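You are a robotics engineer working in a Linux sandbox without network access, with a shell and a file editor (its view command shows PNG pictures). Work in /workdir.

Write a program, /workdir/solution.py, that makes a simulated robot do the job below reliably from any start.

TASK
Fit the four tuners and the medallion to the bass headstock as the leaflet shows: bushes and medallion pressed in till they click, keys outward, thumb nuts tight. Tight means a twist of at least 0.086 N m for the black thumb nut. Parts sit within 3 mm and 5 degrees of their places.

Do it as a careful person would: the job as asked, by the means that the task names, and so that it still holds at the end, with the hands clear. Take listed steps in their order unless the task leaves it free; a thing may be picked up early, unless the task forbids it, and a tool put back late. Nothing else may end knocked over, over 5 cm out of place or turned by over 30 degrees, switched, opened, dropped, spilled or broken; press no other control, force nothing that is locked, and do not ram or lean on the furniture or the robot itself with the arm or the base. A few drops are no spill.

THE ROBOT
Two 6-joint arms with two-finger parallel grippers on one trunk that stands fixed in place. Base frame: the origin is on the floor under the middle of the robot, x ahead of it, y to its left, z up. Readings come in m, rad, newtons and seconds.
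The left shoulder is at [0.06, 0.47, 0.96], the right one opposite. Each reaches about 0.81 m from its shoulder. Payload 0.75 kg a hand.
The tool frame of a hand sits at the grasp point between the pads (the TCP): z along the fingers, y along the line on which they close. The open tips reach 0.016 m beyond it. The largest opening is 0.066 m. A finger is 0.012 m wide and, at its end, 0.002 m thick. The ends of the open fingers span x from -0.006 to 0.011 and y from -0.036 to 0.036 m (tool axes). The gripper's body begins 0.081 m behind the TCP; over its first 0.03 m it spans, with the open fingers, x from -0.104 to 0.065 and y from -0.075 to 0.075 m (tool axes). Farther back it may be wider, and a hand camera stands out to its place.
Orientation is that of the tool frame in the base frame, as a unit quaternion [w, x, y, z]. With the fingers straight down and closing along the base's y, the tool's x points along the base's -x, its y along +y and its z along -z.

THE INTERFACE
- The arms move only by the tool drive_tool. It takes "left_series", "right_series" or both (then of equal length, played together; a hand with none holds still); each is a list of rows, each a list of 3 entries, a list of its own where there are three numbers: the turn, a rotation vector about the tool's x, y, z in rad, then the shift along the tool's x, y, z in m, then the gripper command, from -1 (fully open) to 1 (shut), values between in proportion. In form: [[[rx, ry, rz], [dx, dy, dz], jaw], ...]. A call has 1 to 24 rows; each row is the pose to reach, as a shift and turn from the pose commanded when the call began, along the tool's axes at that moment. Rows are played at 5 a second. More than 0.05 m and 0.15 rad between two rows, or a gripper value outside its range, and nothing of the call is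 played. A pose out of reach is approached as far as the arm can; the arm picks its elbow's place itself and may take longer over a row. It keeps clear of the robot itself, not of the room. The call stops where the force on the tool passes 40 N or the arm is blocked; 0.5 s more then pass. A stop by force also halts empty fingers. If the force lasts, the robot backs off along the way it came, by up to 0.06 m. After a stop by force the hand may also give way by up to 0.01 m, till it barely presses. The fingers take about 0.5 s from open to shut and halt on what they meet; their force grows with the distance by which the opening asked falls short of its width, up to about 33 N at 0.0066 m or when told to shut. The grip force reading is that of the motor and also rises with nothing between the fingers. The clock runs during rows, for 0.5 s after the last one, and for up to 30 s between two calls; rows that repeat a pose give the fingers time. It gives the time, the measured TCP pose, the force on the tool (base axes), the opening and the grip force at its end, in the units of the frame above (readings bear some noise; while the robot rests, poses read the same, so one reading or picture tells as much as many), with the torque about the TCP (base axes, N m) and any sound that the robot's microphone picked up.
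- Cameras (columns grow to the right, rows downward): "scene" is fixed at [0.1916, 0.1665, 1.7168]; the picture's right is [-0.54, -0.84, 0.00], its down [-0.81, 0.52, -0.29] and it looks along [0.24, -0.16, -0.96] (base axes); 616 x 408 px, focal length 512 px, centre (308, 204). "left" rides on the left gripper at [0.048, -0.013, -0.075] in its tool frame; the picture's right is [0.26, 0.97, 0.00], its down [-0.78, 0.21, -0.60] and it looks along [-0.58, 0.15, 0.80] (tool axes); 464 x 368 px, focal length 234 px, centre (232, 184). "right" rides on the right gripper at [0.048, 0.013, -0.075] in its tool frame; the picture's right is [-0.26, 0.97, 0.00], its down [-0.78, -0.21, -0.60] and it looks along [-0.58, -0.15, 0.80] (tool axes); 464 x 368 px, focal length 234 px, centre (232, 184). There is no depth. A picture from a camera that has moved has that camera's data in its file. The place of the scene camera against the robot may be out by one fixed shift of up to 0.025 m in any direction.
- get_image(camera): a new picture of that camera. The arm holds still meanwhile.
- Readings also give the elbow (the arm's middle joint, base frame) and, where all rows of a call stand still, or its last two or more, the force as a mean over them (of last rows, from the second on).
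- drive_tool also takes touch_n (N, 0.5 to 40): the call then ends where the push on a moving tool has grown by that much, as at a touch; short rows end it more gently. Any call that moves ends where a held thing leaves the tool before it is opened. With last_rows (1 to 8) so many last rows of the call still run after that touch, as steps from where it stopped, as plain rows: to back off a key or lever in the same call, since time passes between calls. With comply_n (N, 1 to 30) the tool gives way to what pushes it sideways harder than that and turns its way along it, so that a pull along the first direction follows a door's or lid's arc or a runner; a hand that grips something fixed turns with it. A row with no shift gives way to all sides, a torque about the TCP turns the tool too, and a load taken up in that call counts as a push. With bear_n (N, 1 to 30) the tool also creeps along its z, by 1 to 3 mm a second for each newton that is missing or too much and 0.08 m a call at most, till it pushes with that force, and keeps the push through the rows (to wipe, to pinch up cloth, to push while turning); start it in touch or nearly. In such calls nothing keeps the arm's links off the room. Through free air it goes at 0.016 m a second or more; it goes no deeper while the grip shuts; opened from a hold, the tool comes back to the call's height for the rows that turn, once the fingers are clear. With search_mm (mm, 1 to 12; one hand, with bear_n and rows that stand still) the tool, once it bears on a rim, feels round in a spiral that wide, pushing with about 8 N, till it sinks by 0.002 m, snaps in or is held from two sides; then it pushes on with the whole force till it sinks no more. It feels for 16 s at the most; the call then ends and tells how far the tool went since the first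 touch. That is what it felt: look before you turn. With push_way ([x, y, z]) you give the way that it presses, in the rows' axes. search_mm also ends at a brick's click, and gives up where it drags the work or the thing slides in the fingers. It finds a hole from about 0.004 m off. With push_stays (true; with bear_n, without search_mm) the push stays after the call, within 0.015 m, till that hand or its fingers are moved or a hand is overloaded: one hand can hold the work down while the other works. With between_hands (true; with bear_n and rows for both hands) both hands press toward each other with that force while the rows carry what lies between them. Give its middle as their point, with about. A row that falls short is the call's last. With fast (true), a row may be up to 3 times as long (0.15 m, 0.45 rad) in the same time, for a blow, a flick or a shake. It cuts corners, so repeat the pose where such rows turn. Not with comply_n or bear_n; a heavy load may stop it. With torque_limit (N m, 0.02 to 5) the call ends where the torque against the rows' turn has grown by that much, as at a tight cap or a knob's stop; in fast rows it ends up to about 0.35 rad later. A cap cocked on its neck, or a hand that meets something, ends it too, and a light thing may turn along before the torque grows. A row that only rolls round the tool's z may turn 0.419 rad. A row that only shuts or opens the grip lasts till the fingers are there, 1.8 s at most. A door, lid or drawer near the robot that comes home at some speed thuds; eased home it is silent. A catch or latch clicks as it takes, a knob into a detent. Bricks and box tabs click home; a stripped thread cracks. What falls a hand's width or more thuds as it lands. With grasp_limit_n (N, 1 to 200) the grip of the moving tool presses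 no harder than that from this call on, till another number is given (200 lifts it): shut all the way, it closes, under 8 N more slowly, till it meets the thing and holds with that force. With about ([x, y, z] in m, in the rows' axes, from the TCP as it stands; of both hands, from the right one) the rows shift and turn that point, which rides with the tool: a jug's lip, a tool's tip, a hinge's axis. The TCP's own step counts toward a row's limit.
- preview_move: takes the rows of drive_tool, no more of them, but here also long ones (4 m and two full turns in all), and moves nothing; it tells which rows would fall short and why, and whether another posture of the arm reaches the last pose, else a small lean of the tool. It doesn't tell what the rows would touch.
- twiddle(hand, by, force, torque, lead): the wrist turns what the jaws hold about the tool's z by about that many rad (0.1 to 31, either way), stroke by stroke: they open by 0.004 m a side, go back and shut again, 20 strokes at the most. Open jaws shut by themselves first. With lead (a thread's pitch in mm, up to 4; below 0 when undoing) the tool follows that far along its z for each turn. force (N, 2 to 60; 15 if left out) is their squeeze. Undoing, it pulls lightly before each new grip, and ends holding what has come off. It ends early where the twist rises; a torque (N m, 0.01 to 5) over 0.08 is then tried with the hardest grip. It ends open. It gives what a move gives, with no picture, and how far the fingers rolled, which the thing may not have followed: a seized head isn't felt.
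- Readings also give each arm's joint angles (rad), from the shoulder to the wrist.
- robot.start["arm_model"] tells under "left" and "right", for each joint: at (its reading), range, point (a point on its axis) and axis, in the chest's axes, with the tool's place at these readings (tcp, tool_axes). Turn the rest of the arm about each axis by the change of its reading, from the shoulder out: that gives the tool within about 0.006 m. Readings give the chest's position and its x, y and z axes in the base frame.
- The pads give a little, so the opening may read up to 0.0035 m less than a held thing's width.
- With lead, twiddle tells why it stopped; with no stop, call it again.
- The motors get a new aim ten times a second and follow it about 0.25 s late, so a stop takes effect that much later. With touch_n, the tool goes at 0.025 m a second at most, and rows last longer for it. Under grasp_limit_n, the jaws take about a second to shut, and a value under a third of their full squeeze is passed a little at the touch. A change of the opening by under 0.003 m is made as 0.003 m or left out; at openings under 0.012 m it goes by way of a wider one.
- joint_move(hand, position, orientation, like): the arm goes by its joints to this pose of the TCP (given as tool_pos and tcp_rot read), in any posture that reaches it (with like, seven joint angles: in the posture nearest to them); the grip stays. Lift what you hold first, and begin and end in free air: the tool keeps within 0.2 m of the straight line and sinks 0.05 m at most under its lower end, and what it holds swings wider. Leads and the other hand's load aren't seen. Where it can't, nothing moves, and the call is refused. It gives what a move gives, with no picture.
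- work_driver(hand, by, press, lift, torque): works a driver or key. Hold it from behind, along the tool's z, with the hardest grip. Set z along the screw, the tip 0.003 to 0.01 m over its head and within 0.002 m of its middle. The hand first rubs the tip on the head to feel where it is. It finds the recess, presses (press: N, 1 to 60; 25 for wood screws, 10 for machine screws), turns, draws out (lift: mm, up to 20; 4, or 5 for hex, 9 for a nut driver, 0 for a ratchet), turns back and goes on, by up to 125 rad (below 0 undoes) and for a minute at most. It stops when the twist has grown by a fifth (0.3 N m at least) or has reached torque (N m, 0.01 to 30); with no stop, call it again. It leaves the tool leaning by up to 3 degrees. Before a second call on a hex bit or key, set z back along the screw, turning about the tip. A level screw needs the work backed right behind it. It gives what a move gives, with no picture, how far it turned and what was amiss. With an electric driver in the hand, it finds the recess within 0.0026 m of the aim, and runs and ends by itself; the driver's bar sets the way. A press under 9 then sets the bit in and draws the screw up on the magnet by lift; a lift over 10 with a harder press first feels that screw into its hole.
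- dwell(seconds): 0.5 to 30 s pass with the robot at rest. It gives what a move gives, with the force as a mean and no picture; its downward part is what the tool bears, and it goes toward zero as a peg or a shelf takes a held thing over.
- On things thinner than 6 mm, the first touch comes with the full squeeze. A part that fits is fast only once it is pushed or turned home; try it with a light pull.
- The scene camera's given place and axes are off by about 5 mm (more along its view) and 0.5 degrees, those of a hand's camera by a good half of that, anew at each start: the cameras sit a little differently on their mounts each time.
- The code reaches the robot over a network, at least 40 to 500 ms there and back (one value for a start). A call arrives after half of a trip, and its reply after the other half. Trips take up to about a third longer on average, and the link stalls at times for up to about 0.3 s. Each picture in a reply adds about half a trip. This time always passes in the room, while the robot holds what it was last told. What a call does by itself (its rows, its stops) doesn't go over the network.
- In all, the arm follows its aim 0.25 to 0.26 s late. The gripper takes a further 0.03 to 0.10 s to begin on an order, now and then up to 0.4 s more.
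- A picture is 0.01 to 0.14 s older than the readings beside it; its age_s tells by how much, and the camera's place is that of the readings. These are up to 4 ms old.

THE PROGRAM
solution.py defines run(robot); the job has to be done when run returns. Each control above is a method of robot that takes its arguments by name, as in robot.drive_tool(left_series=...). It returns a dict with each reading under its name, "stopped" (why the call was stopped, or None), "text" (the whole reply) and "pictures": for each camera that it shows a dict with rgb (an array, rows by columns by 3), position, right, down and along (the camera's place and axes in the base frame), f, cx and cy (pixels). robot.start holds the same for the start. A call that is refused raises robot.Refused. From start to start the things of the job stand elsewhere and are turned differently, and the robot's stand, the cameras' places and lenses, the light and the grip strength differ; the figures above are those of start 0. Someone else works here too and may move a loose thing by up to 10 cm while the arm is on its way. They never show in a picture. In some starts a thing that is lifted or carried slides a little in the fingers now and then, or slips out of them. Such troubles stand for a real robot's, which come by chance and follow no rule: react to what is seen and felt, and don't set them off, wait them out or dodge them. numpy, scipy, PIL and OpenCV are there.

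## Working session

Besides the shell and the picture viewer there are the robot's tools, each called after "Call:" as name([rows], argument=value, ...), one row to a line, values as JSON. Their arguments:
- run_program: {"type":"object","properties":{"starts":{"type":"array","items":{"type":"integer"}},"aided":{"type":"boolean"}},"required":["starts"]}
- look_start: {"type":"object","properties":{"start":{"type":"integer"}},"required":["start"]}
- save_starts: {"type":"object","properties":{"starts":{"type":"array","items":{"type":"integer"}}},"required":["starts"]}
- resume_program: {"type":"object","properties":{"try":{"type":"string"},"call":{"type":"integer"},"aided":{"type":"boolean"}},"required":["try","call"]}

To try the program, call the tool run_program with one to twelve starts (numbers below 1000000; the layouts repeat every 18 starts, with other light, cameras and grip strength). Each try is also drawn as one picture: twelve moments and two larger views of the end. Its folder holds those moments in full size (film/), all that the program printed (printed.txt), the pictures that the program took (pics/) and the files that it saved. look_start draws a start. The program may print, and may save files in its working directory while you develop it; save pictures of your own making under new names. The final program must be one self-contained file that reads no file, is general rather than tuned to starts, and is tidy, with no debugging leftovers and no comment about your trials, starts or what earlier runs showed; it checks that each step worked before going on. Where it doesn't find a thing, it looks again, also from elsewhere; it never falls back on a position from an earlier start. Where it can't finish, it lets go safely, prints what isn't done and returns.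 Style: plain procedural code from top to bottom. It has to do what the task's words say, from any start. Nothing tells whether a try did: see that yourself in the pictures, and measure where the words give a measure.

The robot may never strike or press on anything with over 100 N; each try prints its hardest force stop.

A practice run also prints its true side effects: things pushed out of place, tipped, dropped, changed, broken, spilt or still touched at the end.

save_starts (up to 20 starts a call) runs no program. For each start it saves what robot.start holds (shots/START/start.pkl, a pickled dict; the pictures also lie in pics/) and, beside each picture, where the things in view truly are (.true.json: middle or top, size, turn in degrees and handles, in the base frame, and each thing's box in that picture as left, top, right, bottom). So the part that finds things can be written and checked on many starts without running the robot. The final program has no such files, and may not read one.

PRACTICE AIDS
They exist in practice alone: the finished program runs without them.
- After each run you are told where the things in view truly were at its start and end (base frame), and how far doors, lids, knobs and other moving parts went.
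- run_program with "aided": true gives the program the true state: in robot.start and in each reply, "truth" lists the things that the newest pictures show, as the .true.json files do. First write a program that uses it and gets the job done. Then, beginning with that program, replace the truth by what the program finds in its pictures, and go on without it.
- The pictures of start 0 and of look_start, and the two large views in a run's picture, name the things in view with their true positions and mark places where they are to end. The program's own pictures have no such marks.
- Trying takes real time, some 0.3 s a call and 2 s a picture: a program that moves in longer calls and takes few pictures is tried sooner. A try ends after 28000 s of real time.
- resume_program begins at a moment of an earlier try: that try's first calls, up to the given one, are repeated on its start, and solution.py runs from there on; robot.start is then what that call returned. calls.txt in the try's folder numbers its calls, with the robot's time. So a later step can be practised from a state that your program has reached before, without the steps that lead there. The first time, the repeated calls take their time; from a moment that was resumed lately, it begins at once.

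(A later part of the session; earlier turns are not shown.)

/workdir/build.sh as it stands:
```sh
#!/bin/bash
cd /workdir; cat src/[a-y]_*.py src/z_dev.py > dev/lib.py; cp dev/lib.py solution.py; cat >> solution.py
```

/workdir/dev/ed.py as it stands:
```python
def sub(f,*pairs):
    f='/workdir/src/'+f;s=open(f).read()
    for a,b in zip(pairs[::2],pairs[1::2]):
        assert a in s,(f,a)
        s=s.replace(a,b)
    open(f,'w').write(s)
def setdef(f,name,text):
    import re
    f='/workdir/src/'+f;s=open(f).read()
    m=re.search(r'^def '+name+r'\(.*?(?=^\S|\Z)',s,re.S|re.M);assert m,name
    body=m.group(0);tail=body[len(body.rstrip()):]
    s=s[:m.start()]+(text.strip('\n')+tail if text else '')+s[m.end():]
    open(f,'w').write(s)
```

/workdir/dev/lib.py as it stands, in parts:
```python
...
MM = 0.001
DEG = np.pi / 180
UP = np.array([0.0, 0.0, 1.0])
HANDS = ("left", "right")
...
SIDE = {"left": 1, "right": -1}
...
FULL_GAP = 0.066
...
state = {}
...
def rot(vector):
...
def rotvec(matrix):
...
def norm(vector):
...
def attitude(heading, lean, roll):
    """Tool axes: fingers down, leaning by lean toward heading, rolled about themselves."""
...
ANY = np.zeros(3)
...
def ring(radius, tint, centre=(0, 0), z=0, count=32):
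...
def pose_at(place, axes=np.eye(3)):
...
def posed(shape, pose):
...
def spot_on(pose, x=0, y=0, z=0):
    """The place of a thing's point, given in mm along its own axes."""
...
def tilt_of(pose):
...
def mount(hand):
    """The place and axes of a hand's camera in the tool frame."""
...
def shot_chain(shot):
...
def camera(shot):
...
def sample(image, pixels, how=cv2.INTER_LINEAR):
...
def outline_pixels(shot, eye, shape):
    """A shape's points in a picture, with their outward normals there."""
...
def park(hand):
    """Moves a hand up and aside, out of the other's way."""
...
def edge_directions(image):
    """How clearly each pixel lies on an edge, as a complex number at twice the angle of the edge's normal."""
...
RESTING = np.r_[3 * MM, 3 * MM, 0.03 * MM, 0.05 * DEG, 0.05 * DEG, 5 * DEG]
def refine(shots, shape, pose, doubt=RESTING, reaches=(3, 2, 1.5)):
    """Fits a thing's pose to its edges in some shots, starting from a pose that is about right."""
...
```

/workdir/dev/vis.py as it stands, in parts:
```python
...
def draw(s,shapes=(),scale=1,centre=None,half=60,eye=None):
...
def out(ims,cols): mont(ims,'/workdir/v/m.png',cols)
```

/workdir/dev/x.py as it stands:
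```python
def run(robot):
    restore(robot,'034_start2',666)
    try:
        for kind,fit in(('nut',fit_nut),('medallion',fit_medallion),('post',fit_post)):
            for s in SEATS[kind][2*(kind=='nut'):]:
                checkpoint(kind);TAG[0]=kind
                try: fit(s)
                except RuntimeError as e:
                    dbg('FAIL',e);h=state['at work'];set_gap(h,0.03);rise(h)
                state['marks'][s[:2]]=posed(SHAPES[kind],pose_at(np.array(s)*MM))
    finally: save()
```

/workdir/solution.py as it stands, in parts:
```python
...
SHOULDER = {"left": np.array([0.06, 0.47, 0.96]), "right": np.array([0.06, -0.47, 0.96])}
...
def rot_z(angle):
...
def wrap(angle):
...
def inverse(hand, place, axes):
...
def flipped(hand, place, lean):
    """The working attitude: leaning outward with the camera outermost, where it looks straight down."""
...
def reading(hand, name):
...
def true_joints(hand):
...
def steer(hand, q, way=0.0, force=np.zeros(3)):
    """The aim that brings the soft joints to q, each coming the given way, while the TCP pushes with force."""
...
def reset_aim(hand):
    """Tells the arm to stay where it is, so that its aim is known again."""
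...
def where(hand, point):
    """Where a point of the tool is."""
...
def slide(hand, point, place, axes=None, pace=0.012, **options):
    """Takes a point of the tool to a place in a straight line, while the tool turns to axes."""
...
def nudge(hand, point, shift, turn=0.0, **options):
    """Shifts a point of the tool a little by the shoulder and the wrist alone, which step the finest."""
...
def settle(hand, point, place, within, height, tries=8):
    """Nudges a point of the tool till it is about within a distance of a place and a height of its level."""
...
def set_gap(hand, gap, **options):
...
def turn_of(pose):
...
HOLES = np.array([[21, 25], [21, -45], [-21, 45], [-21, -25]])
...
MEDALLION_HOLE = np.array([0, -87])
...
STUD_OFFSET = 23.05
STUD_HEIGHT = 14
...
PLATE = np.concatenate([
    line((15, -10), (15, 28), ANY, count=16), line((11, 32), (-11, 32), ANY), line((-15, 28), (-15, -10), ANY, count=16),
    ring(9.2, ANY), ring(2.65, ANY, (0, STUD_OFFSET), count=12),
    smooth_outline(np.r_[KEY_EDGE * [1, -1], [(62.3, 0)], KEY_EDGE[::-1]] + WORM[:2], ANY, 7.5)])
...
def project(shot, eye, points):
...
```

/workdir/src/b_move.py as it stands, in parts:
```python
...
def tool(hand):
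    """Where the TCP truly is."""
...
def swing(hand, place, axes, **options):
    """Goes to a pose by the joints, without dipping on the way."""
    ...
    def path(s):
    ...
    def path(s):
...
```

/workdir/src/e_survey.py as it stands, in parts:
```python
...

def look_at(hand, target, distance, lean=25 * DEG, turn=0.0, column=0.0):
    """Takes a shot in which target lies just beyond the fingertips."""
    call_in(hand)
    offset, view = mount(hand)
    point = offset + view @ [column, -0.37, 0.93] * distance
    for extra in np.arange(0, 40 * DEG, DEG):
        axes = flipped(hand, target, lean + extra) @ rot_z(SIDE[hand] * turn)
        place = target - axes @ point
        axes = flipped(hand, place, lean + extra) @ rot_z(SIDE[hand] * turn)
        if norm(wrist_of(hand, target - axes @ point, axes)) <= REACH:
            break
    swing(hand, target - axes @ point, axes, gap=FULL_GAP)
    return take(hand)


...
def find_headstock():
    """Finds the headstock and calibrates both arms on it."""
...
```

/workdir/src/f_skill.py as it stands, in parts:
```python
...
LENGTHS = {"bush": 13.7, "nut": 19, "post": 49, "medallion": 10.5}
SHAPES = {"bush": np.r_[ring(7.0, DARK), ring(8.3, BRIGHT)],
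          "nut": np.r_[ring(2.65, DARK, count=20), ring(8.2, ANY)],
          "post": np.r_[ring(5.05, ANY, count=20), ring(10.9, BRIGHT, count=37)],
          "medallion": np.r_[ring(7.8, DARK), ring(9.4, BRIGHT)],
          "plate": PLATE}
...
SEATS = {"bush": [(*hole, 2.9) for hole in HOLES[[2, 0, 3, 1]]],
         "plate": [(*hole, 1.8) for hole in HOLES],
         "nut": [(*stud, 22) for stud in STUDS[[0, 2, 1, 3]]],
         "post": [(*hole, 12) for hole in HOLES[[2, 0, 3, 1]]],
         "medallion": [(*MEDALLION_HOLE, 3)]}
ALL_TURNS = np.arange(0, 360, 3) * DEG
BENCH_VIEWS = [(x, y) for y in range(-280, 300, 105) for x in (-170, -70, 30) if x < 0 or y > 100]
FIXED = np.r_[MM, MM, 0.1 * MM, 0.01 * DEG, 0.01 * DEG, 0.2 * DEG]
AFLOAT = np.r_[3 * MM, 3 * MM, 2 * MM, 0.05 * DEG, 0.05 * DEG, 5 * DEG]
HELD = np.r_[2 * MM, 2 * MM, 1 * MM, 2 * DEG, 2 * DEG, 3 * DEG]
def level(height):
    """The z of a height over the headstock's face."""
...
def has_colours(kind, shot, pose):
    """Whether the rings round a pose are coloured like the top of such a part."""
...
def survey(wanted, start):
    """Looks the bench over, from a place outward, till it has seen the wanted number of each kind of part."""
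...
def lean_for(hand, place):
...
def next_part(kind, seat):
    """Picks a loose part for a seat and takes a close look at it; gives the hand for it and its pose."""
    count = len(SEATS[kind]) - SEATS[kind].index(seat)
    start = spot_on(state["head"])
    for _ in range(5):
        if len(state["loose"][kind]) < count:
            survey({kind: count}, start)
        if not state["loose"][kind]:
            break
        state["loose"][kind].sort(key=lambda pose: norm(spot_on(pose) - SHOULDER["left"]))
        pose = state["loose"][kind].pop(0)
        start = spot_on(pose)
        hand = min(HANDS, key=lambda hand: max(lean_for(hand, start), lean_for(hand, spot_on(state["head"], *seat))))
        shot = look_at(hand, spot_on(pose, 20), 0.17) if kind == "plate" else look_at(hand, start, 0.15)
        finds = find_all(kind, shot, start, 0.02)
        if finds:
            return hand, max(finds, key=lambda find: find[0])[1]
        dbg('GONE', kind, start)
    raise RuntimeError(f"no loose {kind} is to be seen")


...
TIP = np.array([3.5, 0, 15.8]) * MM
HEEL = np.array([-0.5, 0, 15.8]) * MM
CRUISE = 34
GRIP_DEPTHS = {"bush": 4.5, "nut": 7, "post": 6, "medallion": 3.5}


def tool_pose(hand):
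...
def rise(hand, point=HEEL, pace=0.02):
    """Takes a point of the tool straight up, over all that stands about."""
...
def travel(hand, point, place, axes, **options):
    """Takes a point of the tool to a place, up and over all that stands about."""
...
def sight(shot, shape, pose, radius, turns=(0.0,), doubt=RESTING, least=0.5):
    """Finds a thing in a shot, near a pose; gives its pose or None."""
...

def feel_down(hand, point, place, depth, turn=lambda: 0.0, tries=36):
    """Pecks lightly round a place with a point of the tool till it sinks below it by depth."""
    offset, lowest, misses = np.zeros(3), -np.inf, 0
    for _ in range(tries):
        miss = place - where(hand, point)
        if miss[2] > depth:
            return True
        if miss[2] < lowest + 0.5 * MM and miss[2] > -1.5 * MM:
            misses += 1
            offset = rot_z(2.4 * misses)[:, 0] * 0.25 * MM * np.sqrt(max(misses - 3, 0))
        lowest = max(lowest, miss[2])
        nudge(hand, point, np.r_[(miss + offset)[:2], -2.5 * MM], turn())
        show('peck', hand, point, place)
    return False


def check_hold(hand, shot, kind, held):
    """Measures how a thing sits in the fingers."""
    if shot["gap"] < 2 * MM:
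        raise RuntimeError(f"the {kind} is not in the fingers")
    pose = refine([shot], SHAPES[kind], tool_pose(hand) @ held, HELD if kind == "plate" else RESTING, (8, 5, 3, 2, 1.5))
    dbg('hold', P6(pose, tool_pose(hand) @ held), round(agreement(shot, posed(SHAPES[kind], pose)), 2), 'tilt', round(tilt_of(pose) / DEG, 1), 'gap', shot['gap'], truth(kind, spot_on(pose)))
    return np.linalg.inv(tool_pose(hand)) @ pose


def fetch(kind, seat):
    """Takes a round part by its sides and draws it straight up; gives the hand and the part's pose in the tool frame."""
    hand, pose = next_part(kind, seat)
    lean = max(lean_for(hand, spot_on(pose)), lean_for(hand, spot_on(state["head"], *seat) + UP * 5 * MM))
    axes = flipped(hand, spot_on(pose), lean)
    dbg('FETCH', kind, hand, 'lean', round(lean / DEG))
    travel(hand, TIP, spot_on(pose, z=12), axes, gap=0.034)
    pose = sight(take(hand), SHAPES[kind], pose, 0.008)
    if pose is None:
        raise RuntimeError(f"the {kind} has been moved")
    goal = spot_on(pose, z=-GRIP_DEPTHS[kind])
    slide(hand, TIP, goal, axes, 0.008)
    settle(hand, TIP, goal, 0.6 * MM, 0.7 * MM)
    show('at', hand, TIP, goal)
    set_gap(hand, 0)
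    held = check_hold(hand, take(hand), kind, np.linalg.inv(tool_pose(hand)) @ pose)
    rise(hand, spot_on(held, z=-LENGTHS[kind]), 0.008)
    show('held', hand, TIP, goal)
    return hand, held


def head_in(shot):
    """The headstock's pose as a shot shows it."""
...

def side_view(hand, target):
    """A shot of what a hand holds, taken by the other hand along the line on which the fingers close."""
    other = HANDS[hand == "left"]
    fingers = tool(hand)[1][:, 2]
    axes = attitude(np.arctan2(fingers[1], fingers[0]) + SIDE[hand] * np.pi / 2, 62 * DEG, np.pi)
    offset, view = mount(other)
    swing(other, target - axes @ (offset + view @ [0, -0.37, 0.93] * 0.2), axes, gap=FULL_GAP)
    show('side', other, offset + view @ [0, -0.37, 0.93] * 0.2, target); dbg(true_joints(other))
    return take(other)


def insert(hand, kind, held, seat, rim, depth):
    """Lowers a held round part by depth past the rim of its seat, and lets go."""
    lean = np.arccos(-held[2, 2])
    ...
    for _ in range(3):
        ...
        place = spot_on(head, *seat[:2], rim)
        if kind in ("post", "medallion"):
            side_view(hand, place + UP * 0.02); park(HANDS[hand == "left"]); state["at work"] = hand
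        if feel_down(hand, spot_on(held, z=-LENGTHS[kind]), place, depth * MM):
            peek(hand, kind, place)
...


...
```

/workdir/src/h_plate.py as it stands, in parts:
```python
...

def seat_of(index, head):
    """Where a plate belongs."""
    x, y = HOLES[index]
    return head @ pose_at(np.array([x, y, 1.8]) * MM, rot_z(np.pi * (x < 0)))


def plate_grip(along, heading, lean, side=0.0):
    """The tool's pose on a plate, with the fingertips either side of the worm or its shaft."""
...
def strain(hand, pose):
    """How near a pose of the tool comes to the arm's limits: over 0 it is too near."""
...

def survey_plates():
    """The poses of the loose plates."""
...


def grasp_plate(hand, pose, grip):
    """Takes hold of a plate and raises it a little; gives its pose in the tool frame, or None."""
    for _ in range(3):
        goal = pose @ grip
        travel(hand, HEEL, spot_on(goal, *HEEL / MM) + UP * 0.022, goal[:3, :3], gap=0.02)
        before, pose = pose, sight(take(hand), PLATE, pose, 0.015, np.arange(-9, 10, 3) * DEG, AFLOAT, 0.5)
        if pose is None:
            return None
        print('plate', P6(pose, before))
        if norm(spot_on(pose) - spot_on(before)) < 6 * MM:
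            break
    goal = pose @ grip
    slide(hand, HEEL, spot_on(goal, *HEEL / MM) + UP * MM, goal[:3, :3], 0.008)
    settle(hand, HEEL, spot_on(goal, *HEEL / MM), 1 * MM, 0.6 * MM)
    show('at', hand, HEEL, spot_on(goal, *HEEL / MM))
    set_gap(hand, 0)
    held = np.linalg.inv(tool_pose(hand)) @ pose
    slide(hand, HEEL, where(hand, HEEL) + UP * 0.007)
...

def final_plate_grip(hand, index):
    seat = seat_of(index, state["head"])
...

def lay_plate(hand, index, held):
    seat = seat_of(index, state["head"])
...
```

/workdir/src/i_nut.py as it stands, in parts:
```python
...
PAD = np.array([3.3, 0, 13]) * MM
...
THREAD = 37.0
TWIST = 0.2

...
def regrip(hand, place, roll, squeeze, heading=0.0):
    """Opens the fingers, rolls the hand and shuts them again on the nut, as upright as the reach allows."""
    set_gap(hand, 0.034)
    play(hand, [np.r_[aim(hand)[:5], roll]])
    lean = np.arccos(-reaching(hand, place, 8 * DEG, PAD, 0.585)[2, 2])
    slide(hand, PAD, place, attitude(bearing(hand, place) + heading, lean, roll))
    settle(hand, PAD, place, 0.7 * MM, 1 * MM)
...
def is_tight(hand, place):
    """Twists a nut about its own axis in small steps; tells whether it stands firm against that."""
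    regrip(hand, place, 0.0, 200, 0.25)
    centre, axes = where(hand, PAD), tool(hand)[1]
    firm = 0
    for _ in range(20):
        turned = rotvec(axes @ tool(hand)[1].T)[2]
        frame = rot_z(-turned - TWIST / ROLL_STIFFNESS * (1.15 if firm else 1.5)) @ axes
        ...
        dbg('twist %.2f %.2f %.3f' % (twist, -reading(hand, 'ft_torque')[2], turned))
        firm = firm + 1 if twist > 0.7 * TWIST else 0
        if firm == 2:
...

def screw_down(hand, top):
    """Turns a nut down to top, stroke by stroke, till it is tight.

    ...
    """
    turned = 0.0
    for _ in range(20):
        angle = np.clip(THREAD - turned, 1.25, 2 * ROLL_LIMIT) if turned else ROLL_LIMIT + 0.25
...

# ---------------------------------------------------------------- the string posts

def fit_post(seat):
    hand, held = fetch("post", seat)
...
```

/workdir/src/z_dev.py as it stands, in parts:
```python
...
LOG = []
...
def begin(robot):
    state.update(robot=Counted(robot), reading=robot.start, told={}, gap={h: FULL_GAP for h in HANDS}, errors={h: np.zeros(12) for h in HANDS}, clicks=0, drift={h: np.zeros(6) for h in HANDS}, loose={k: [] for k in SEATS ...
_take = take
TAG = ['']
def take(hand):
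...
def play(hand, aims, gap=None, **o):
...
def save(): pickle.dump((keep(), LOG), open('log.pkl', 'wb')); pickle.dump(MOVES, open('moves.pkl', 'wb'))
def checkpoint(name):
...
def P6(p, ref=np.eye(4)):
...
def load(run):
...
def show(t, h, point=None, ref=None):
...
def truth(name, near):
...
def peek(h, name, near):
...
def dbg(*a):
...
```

View /workdir/v/m.png

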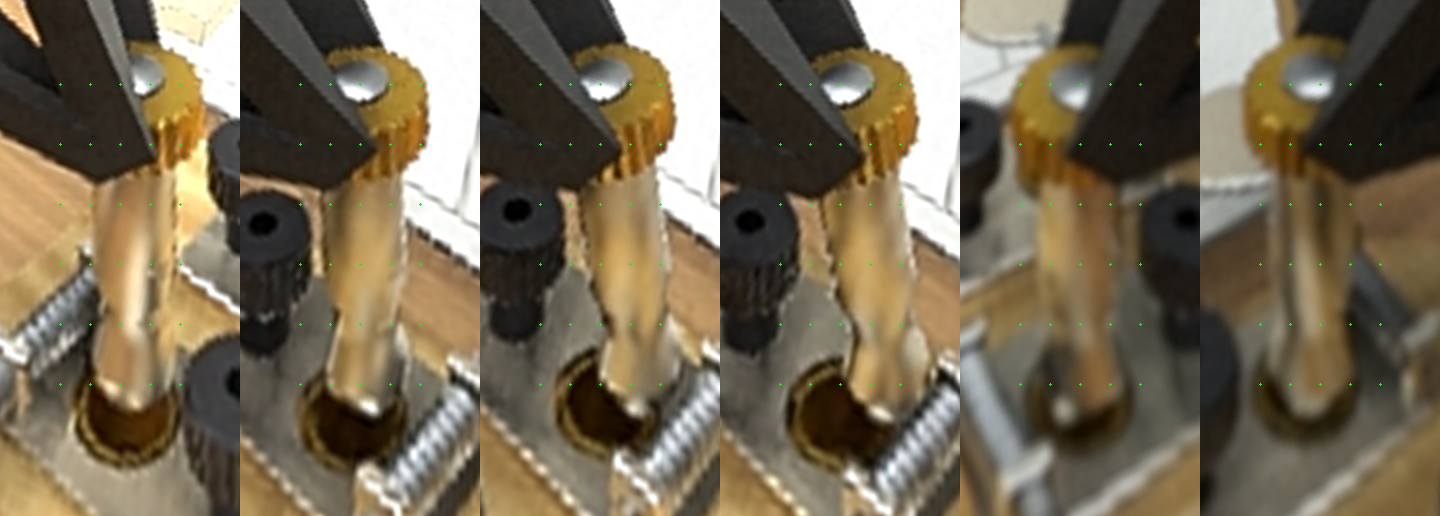

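```bash
cd /workdir && python - <<'E'
import sys; sys.path.insert(0,'dev')
from ed import *
setdef('f_skill.py','side_view','')
sub('f_skill.py','''        if kind in ("post", "medallion"):
            side_view(hand, place + UP * 0.02); park(HANDS[hand == "left"]); state["at work"] = hand
''','')
s=open('src/i_nut.py').read();open('src/i_nut.py','w').write(s[:s.index('\n\n# ---------------------------------------------------------------- the string posts')])
E
cat > src/j_post.py <<'E'


# ---------------------------------------------------------------- the string posts

def side_view(hand, target):
    """A shot of what a hand holds, taken by the other hand along the line on which the fingers close."""
    other = HANDS[hand == "left"]
    fingers = tool(hand)[1][:, 2]
    axes = attitude(np.arctan2(fingers[1], fingers[0]) + SIDE[hand] * np.pi / 2, 62 * DEG, np.pi)
    offset, view = mount(other)
    swing(other, target - axes @ (offset + view @ [0, -0.37, 0.93] * 0.19), axes, gap=FULL_GAP)
    shot = take(other)
    park(other)
    state["at work"] = hand
    return shot


def post_profile(ray, fingers):
    """The outline of an upright post, seen along a ray, as far as the fingers leave it free."""
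    ahead = ray * [1, 1, 0] / norm(ray[:2])
    across = np.cross(ahead, UP) * np.sign(np.cross(ahead, UP) @ fingers)
    edges = [(1, 10.8, z) for z in range(9)] + [(side, 6.6, z) for side in (1, -1) for z in np.r_[18:33, 43:49:0.5]]
    sides = [[(side * radius * across - z * UP) * MM, side * across, UP, ANY] for side, radius, z in edges]
    foot, gear = ring(6.3, ANY, z=-49), ring(10.8, ANY)
    return np.r_[sides, foot[foot[:, 1] @ ahead < 0], gear[(gear[:, 1] @ ahead > 0) & (gear[:, 1] @ across > 0)]]


def post_from_side(shot, pose, fingers):
    """The pose of a held post that may have swung between the pads."""
    eye, edges = camera(shot), edge_directions(shot["rgb"])
    shape = post_profile(spot_on(pose) - eye[0], fingers)
    outward = fingers * [1, 1, 0] / norm(fingers[:2])

    def score(guess):
        pixels, normals = outline_pixels(shot, eye, posed(shape, guess))
        seen = sample(edges.real, pixels[None]) + 1j * sample(edges.imag, pixels[None])
        return np.mean(seen * (normals @ [1, -1j])**2).real

    return max((pose_at(spot_on(pose) + (outward * shift + UP * drop) * MM, rot(np.cross(outward, UP) * swung * DEG))
                for shift in np.arange(-3, 3.1, 0.4) for drop in (-3, -1.5, 0, 1.5, 3) for swung in np.arange(-20, 20, 0.4)),
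               key=score)
E
./build.sh < dev/x.py; cd dev; cat > q7.py <<'E'
from vis import *
import time
L=load('35:2');S={s['n']:s for s in L}
ims=[]
for n,m in((1006,1002),(1048,1044),(1093,1089),(1138,1134),(1196,1193),(1227,1223)):
    s,o=S[n],S[m];P,A,_=shot_chain(o);top=pose_at(P+A@TIP+UP*0.006);t=time.time()
    top=refine([o],SHAPES['post'],top,RESTING,(8,5,3,2))
    p=post_from_side(s,top,A[:,2]);sh=post_profile(spot_on(top)-camera(s)[0],A[:,2])
    p2=refine([s],sh,p,np.r_[MM,MM,MM,.02,.02,1e-3],(1.5,1.5,1))
    print(P6(p,top),tilt_of(p)/DEG,P6(p2,top),(rotvec(p2[:3,:3])@A[:,1])/DEG,time.time()-t)
    ims.append(draw(s,[posed(sh,p)],5,spot_on(top,z=-22),32))
out(ims,3)
E
python q7.py && echo ok
```

```text
[ 1.3 -1.8 -0.  -0.3 -0.2  0. ] 0.4000000000003798 [ 0.9 -2.4  0.7  1.5 -1.5 -0. ] -0.3872060936136062 2.2082085609436035
[ 0.1 -0.2  0.  -1.  -0.7  0. ] 1.1999999999999589 [-0.3 -0.9 -0.3  0.9 -2.1 -0. ] 0.5611881356422346 2.193830966949463
[ 1.1 -1.4 -3.   0.3  0.2 -0. ] 0.4000000000003798 [ 0.4 -2.1 -2.2  0.3  0.8 -0. ] -0.6848134322975923 2.222923755645752
[ 0.4 -0.5 -1.5 -8.4 -6.2 -0. ] 10.399999999999888 [-0.2 -1.9 -0.  -7.5 -5.6 -0. ] 9.376960103533104 2.2509524822235107
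[ 0.8  1.6 -3.  -2.9  1.4  0. ] 3.2000000000000886 [ 1.1  1.2 -4.  -3.6 -1.1 -0.1] -2.770245666560733 2.194371223449707
[ 0.3  0.5  1.5  0.3 -0.2  0. ] 0.4000000000003798 [-0.7  1.3  1.2 -1.  -1.8  0. ] 0.02929798200770901 2.203014612197876
ok
```

View /workdir/v/m.png

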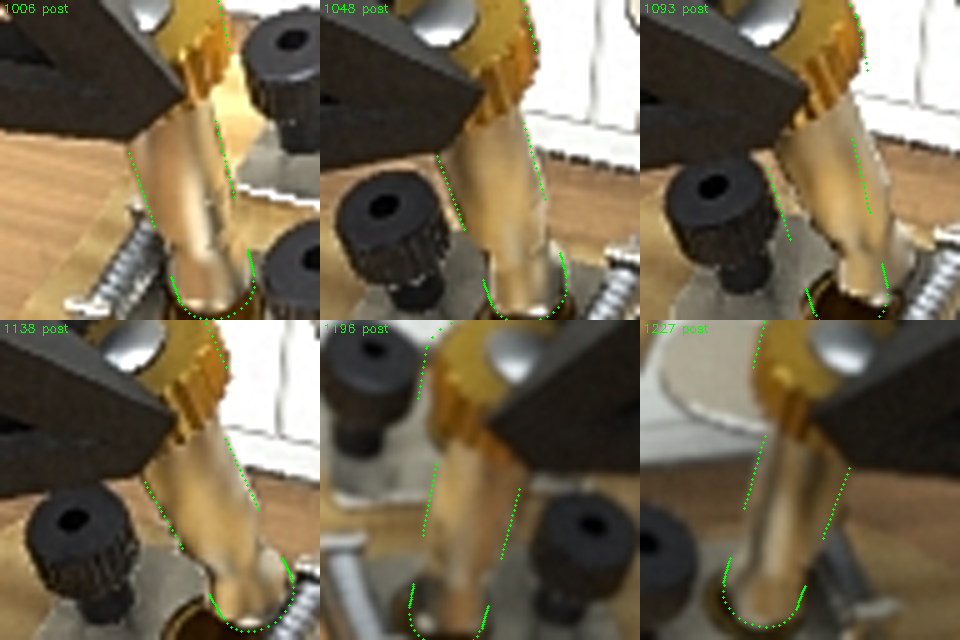

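```bash
cd /workdir && cat > src/j_post.py <<'E'


# ---------------------------------------------------------------- the string posts

def post_profile(ray, outward):
    """The outline of an upright post, seen along a ray, as far as the fingers leave it free."""
    ahead = ray * [1, 1, 0] / norm(ray[:2])
    across = np.cross(ahead, UP) * np.sign(np.cross(ahead, UP) @ outward)
    edges = [(1, 10.8, z) for z in range(9)] + [(side, 6.6, z) for side in (1, -1) for z in np.r_[18:33, 43:49:0.5]]
    sides = [[(side * radius * across - z * UP) * MM, side * across, UP, ANY] for side, radius, z in edges]
    foot, gear = ring(6.3, ANY, z=-49), ring(10.8, ANY)
    return np.r_[sides, foot[foot[:, 1] @ ahead < 0], gear[(gear[:, 1] @ ahead > 0) & (gear[:, 1] @ across > 0)]]


def check_swing(hand, held):
    """Measures, with the other hand's camera, how far a post has swung between the pads; gives its pose in them."""
    other, top = HANDS[hand == "left"], where(hand, spot_on(held))
    heading = np.arctan2(*tool(hand)[1][1::-1, 2])
    outward, axes = rot_z(heading)[:, 0], attitude(heading + SIDE[hand] * np.pi / 2, 62 * DEG, np.pi)
    swing(other, top - UP * 0.02 - axes @ in_view(other, 0.19), axes, gap=FULL_GAP)
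    guesses = np.mgrid[-3:3.1:0.4, -3:3.1:1.5, -25:25:0.4].reshape(3, -1).T
    shifts = guesses[:, :2] @ [outward, UP] * MM
    turns = Rotation.from_rotvec(guesses[:, 2:] * np.cross(outward, UP) * DEG).as_matrix()
    scores = 0
    for height in (26, 17, 8):
        slide(hand, spot_on(held), top + UP * height * MM)
        shot, here = take(other), where(hand, spot_on(held))
        eye, edges = camera(shot), edge_directions(shot["rgb"])
        shape = post_profile(here - eye[0], outward)
        pixels, onward = (project(shot, eye, here + shifts[:, None] + points @ turns.transpose(0, 2, 1))
                          for points in (shape[:, 0], shape[:, 0] + shape[:, 2] * 1e-4))
        along = np.exp(-2j * np.angle((onward - pixels) @ [1, 1j]))
        scores -= np.mean((sample(edges.real, pixels) + 1j * sample(edges.imag, pixels)) * along, 1).real
        LOG[-1]['post'] = (here, outward)
    dbg('swing', guesses[scores.argmax()], round(scores.max() / 3, 2), truth('post', here))
    return pose_at(spot_on(held), tool(hand)[1].T @ turns[scores.argmax()])
E
cat > src/g_bush.py <<'E'


# ---------------------------------------------------------------- the bushes and the medallion

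def press_home(kind, seat, clicks):
    """Presses the fingertips on a part, harder and harder, till one more click than clicks has been heard."""
    hand, gap = state["at work"], {"bush": 11.5 * MM, "medallion": 0}[kind]
    for attempt in range(6):
        if state["clicks"] > clicks:
            return
        top = spot_on(head_in(look_at(hand, spot_on(state["head"], *seat), 0.135)), *seat) + UP * 2 * MM
        travel(hand, HEEL, top + UP * 5 * MM, flipped(hand, top, lean_for(hand, top)), gap=gap)
        settle(hand, HEEL, top + UP * 0.9 * MM, 0.35 * MM, 0.7 * MM, 12)
        show('over', hand, HEEL, top)
        q = true_joints(hand)
        for force in (1, 6, 12, 18, 22, 25, 28)[:5 + attempt]:
            stopped = play(hand, [steer(hand, q, np.eye(6)[1], -UP * force)] * 4)
            show('press %d' % force, hand, HEEL, top)
            if stopped or state["clicks"] > clicks:
                break
        slide(hand, HEEL, top + UP * 6 * MM)
        rise(hand)
        peek(hand, kind, top)
    if state["clicks"] == clicks:
        raise RuntimeError(f"the {kind} does not click")
E
cat > src/m_job.py <<'E'


# ---------------------------------------------------------------- the job

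def is_placed(kind, seat):
    """Looks whether a round part sits at its seat."""
    shot = look_at(state["at work"], spot_on(state["head"], *seat), 0.135)
    place = spot_on(head_in(shot), *seat) + UP * PROUD[kind] * MM
    pose = sight(shot, SHAPES[kind], pose_at(place), 2 * MM, least=0.4)
    dbg('placed', pose is not None and has_colours(kind, shot, pose), truth(kind, place))
    return pose is not None and norm(spot_on(pose) - place) < 2.5 * MM


def put_round(kind, seat):
    hand, held = fetch(kind, seat)
    insert(hand, kind, held, seat)
    if not is_placed(kind, seat):
        raise RuntimeError(f"the {kind} is not at its place")


def let_go():
    """Frees the working hand; what it holds goes back to where it was taken."""
    hand = state["at work"]
    if hand is None:
        return
    if state["taken at"] and state["gap"][hand] == 0 and reading(hand, "finger_gap") > 2 * MM:
        place, axes = state["taken at"]
        slide(hand, TIP, np.r_[where(hand, TIP)[:2], level(CRUISE + 50)])
        travel(hand, TIP, np.r_[place[:2], level(CRUISE + 50)], axes)
        slide(hand, TIP, place, axes)
    state["taken at"] = None
    set_gap(hand, max(state["gap"][hand], reading(hand, "finger_gap") + 8 * MM))
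    rise(hand)


def persist(step, *arguments):
    """Does a step, and does it again after a mishap."""
    for tries_left in range(4, -1, -1):
        try:
            return step(*arguments)
        except RuntimeError as mishap:
            dbg('MISHAP', mishap)
            if not tries_left:
                raise
            let_go()


def fit(kind, seat):
    clicks = state["clicks"]
    persist(put_plate if kind == "plate" else put_round, kind, seat)
    state["taken at"] = None
    if kind in ("bush", "medallion"):
        persist(press_home, kind, seat, clicks)
    if kind == "nut":
        persist(screw_down, seat)
    if kind != "plate":
        state["marks"][seat[:2]] = posed(SHAPES[kind], pose_at(np.array(seat) * MM))
E
python - <<'E'
import sys; sys.path.insert(0,'dev')
from ed import *
sub('e_survey.py','''def look_at(''','''def in_view(hand, distance, column=0.0):
    """The point of the tool frame that the camera shows just beyond the fingertips, at a distance."""
    offset, view = mount(hand)
    return offset + view @ [column, -0.37, 0.93] * distance


def look_at(''','''    offset, view = mount(hand)
    point = offset + view @ [column, -0.37, 0.93] * distance
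''','''    point = in_view(hand, distance, column)
''')
setdef('f_skill.py','press','')
setdef('f_skill.py','feel_down','''
def feel_down(hand, point, place, depth, turn=lambda: 0.0, patience=20):
    """Pecks lightly round a place with a point of the tool till it sinks below it by depth; gives how far it sank."""
    offset, lowest, misses, stalls = np.zeros(3), -np.inf, 0, 0
    miss = place - where(hand, point)
    while miss[2] < depth and misses < patience and stalls < 6:
        if miss[2] > lowest + 0.5 * MM:
            lowest, stalls = miss[2], 0
        elif miss[2] > 2 * MM:
            stalls += 1
        else:
            misses += 1
            offset = rot_z(2.4 * misses)[:, 0] * 0.35 * MM * np.sqrt(max(misses - 3, 0))
        nudge(hand, point, np.r_[(miss + offset)[:2], -2.5 * MM], turn())
        miss = place - where(hand, point)
        show('peck', hand, point, place)
    return miss[2]
''')
setdef('f_skill.py','insert','''
def insert(hand, kind, held, seat):
    """Lowers a held round part past the rim of its seat, and lets go."""
    rim, depth = RIMS[kind], DEPTHS[kind] * MM
    place = spot_on(state["head"], *seat[:2], rim)
    for attempt in range(5):
        for first in [True] * (kind == "post") + [False]:
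            lean = np.arccos(-held[2, 2])
            travel(hand, spot_on(held, z=-LENGTHS[kind]), place + UP * 4 * MM, flipped(hand, place, lean))
            shot = take(hand)
            held = check_hold(hand, shot, kind, held)
            if first:
                held = check_swing(hand, held)
        place = spot_on(head_in(shot), *seat[:2], rim)
        if feel_down(hand, spot_on(held, z=-LENGTHS[kind]), place, depth, patience=12 + 4 * attempt) > 0.55 * depth:
            peek(hand, kind, place)
            set_gap(hand, shot["gap"] + 8 * MM)
            return rise(hand)
    raise RuntimeError(f"the {kind} does not go in")
''')
sub('f_skill.py','''"post": 6, "medallion": 3.5}
''','''"post": 7.5, "medallion": 3.5}
RIMS = {"bush": 0, "nut": STUD_HEIGHT, "post": 2.9, "medallion": 0}
DEPTHS = {"bush": 3.5, "nut": 4.2, "post": 15, "medallion": 3.8}
PROUD = {"bush": 2, "nut": 4.8, "post": 0, "medallion": 1.5}
''','''    set_gap(hand, 0)
    held = check_hold''','''    shut(hand)
    held = check_hold''','''def check_hold(''','''def shut(hand):
    state["taken at"] = where(hand, TIP), tool(hand)[1]
    set_gap(hand, 0, grasp_limit_n=200)


def check_hold(''','(*hole, 12)','(*hole, 11.5)','(*MEDALLION_HOLE, 3)','(*MEDALLION_HOLE, 3.8)')
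sub('h_plate.py','''ALL_TURNS = np.arange(0, 360, 3) * DEG


''','','''def seat_of(index, head):
    """Where a plate belongs."""
    x, y = HOLES[index]
    return head @ pose_at(np.array([x, y, 1.8]) * MM, rot_z(np.pi * (x < 0)))''','''def plate_pose(seat, head):
    """Where a plate belongs: with its key outward."""
    return head @ pose_at(np.array(seat) * MM, rot_z(np.pi * (seat[0] < 0)))''')
setdef('h_plate.py','survey_plates','')
setdef('h_plate.py','grasp_plate','''
def grasp_plate(hand, pose, grip):
    """Takes hold of a plate and raises it a little; gives its pose in the tool frame."""
    goal = pose @ grip
    travel(hand, HEEL, spot_on(goal, *HEEL / MM) + UP * 0.022, goal[:3, :3], gap=0.02)
    pose = sight(take(hand), PLATE, pose, 0.008, np.arange(-6, 7, 3) * DEG)
    if pose is None:
        raise RuntimeError("the plate has been moved")
    goal = pose @ grip
    slide(hand, HEEL, spot_on(goal, *HEEL / MM) + UP * MM, goal[:3, :3], 0.008)
    settle(hand, HEEL, spot_on(goal, *HEEL / MM), 1 * MM, 0.6 * MM)
    show('at', hand, HEEL, spot_on(goal, *HEEL / MM))
    shut(hand)
    held = np.linalg.inv(tool_pose(hand)) @ pose
    slide(hand, HEEL, where(hand, HEEL) + UP * 0.007)
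    return check_hold(hand, take(hand), "plate", held)
''')
setdef('h_plate.py','restage','''
def restage(hand, pose, final_grip):
    """Lays a plate down where one has lain, turned so that it can be taken with final_grip."""
    plans = []
    for spot in state["free spots"]:
        room = min([norm(spot - spot_on(other, 20)) - 0.09 for other in state["loose"]["plate"]]
                   + [norm((spot - spot_on(state["head"]))[:2]) - 0.15, 0])
        for heading in (0, np.pi):
            for lean in np.arange(0, 31, 10) * DEG:
                grip = plate_grip(26, heading, lean)
                for turn in np.arange(0, 360, 10) * DEG:
                    stage = pose_at(spot - rot_z(turn) @ [0.02, 0, 0], rot_z(turn))
                    worst = max(strain(hand, pose @ grip), strain(hand, stage @ grip), strain(hand, stage @ final_grip))
                    rolls = [inverse(hand, spot_on(goal), goal[:3, :3])[5] for goal in (pose @ grip, stage @ grip)]
                    cost = max(worst, -0.1) * 20 + abs(rolls[0] - rolls[1]) * 0.3 + lean * 3 - room * 200
                    plans.append((cost, grip, stage))
    cost, grip, stage = min(plans, key=lambda plan: plan[0])
    dbg('restage', round(cost, 2), P6(stage, state["head"]))
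    held = grasp_plate(hand, pose, grip)
    if norm(spot_on(np.linalg.inv(state["head"]) @ pose)[:2]) < 0.13:
        slide(hand, HEEL, where(hand, HEEL) + pose[:3, 0] * 0.025)
    goal = stage @ np.linalg.inv(held)
    travel(hand, spot_on(held), spot_on(stage) + UP * 3 * MM, goal[:3, :3])
    feel_down(hand, spot_on(held), spot_on(stage), -1 * MM, patience=2)
    set_gap(hand, 0.02)
    slide(hand, HEEL, where(hand, HEEL) + UP * 0.025)
    return stage
''')
setdef('h_plate.py','final_plate_grip','''
def final_plate_grip(hand, seat):
    sense = np.sign(seat[0])
    grips = [plate_grip(0, np.pi * (sense < 0), lean * DEG, -sense * max(lean - 30, 0) * DEG) for lean in range(18, 42)]
    return next((grip for grip in grips if strain(hand, plate_pose(seat, state["head"]) @ grip) < -0.02), grips[-1])
''')
setdef('h_plate.py','lay_plate','''
def lay_plate(hand, seat, held):
    """Threads a held plate onto its stud, lowers it round its bush and lets go."""
    goal = plate_pose(seat, state["head"])
    for attempt in range(6):
        travel(hand, spot_on(held, *EYE), spot_on(goal, *STUD_TOP) + UP * (3 if attempt else 6) * MM,
               (goal @ np.linalg.inv(held))[:3, :3])
        shot = take(hand)
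        held, goal = check_hold(hand, shot, "plate", held), plate_pose(seat, head_in(shot))
        if attempt and feel_down(hand, spot_on(held, *EYE), spot_on(goal, *STUD_TOP), 3.5 * MM) > 2.5 * MM:
            break
    else:
        raise RuntimeError("the plate does not go onto its stud")
    held = check_hold(hand, take(hand), "plate", held)
    feel_down(hand, spot_on(held, z=-1.8), spot_on(goal, z=2), 3 * MM,
              lambda: wrap(turn_of(goal) - turn_of(tool_pose(hand) @ held)), 8)
    peek(hand, 'plate', spot_on(goal, 23))
    set_gap(hand, 0.015)
    rise(hand)


def put_plate(kind, seat):
    hand, pose = next_part(kind, seat)
    grip = final_plate_grip(hand, seat)
    state["free spots"].append(spot_on(pose, 20))
    dbg('FETCH plate', P6(pose, state["head"]), round(strain(hand, pose @ grip), 2))
    if strain(hand, pose @ grip) > 0 or norm((spot_on(pose) - spot_on(state["head"]))[:2]) < 0.115:
        pose = restage(hand, pose, grip)
    lay_plate(hand, seat, grasp_plate(hand, pose, grip))
    shot = look_at(hand, spot_on(plate_pose(seat, state["head"]), 15), 0.14)
    goal = plate_pose(seat, head_in(shot))
    pose = sight(shot, PLATE, goal, 0.004, np.arange(-6, 7, 3) * DEG)
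    dbg('placed', truth('plate', spot_on(goal, 23)))
    if pose is None or norm(spot_on(pose) - spot_on(goal)) > 2 * MM:
        raise RuntimeError("the plate is not at its place")
''')
sub('h_plate.py','def plate_pose(','''EYE = (0, STUD_OFFSET, -1.8)
STUD_TOP = (0, STUD_OFFSET, STUD_HEIGHT - 1.8)


def plate_pose(''')
sub('f_skill.py','''        hand = min(HANDS, key=lambda hand: max(lean_for(hand, start), lean_for(hand, spot_on(state["head"], *seat))))
''','''        hand = min(HANDS[:1] if kind == "plate" else HANDS,
                   key=lambda hand: max(lean_for(hand, start), lean_for(hand, spot_on(state["head"], *seat))))
''')
sub('i_nut.py','''def screw_down(hand, top):
    """Turns a nut down to top,''','''def screw_down(seat):
    """Turns a nut down to its seat,''','''    turned = 0.0
''','''    top = spot_on(state["head"], *seat)
    hand = min(HANDS, key=lambda hand: norm(top - SHOULDER[hand]))
    top = spot_on(head_in(look_at(hand, top, 0.135)), *seat)
    travel(hand, PAD, top + UP * 3 * MM, flipped(hand, top, lean_for(hand, top)), gap=0.034)
    turned = 0.0
''','''            set_gap(hand, 0.034)
            peek(hand, 'nut', place)
            return
''','''            set_gap(hand, 0.034)
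            peek(hand, 'nut', place)
            return rise(hand)
''','for _ in range(20):\n        turned = rotvec','for _ in range(28):\n        turned = rotvec','0.7 * TWIST','0.75 * TWIST','TWIST = 0.2','TWIST = 0.21','200, 0.25)','200, 0.3)')
setdef('i_nut.py','fit_nut','')
sub('z_dev.py',"state['at work'] = None","state.update({'at work': None, 'taken at': None, 'free spots': []})")
E
cat > dev/full.py <<'E'
def run(robot):
    begin(robot)
    try:
        for hand in HANDS:
            reset_aim(hand); park(hand)
        find_headstock(); TAG[0] = 'survey'
        survey({kind: len(seats) for kind, seats in SEATS.items()}, SHOULDER['right'])
        for kind in SEATS:
            for seat in SEATS[kind]:
                checkpoint(kind); TAG[0] = kind
                fit(kind, seat)
        TAG[0] = 'end'; look_at('left', spot_on(state['head']), 0.22); park('left'); dbg('DONE'); print('DONE')
    except RuntimeError as e: dbg('GAVE UP', e); print('GAVE UP', e)
    finally: save()
E
./build.sh < dev/full.py; python -m pyflakes solution.py 2>&1 | head
```

```text
python3.13: No module named pyflakes
```

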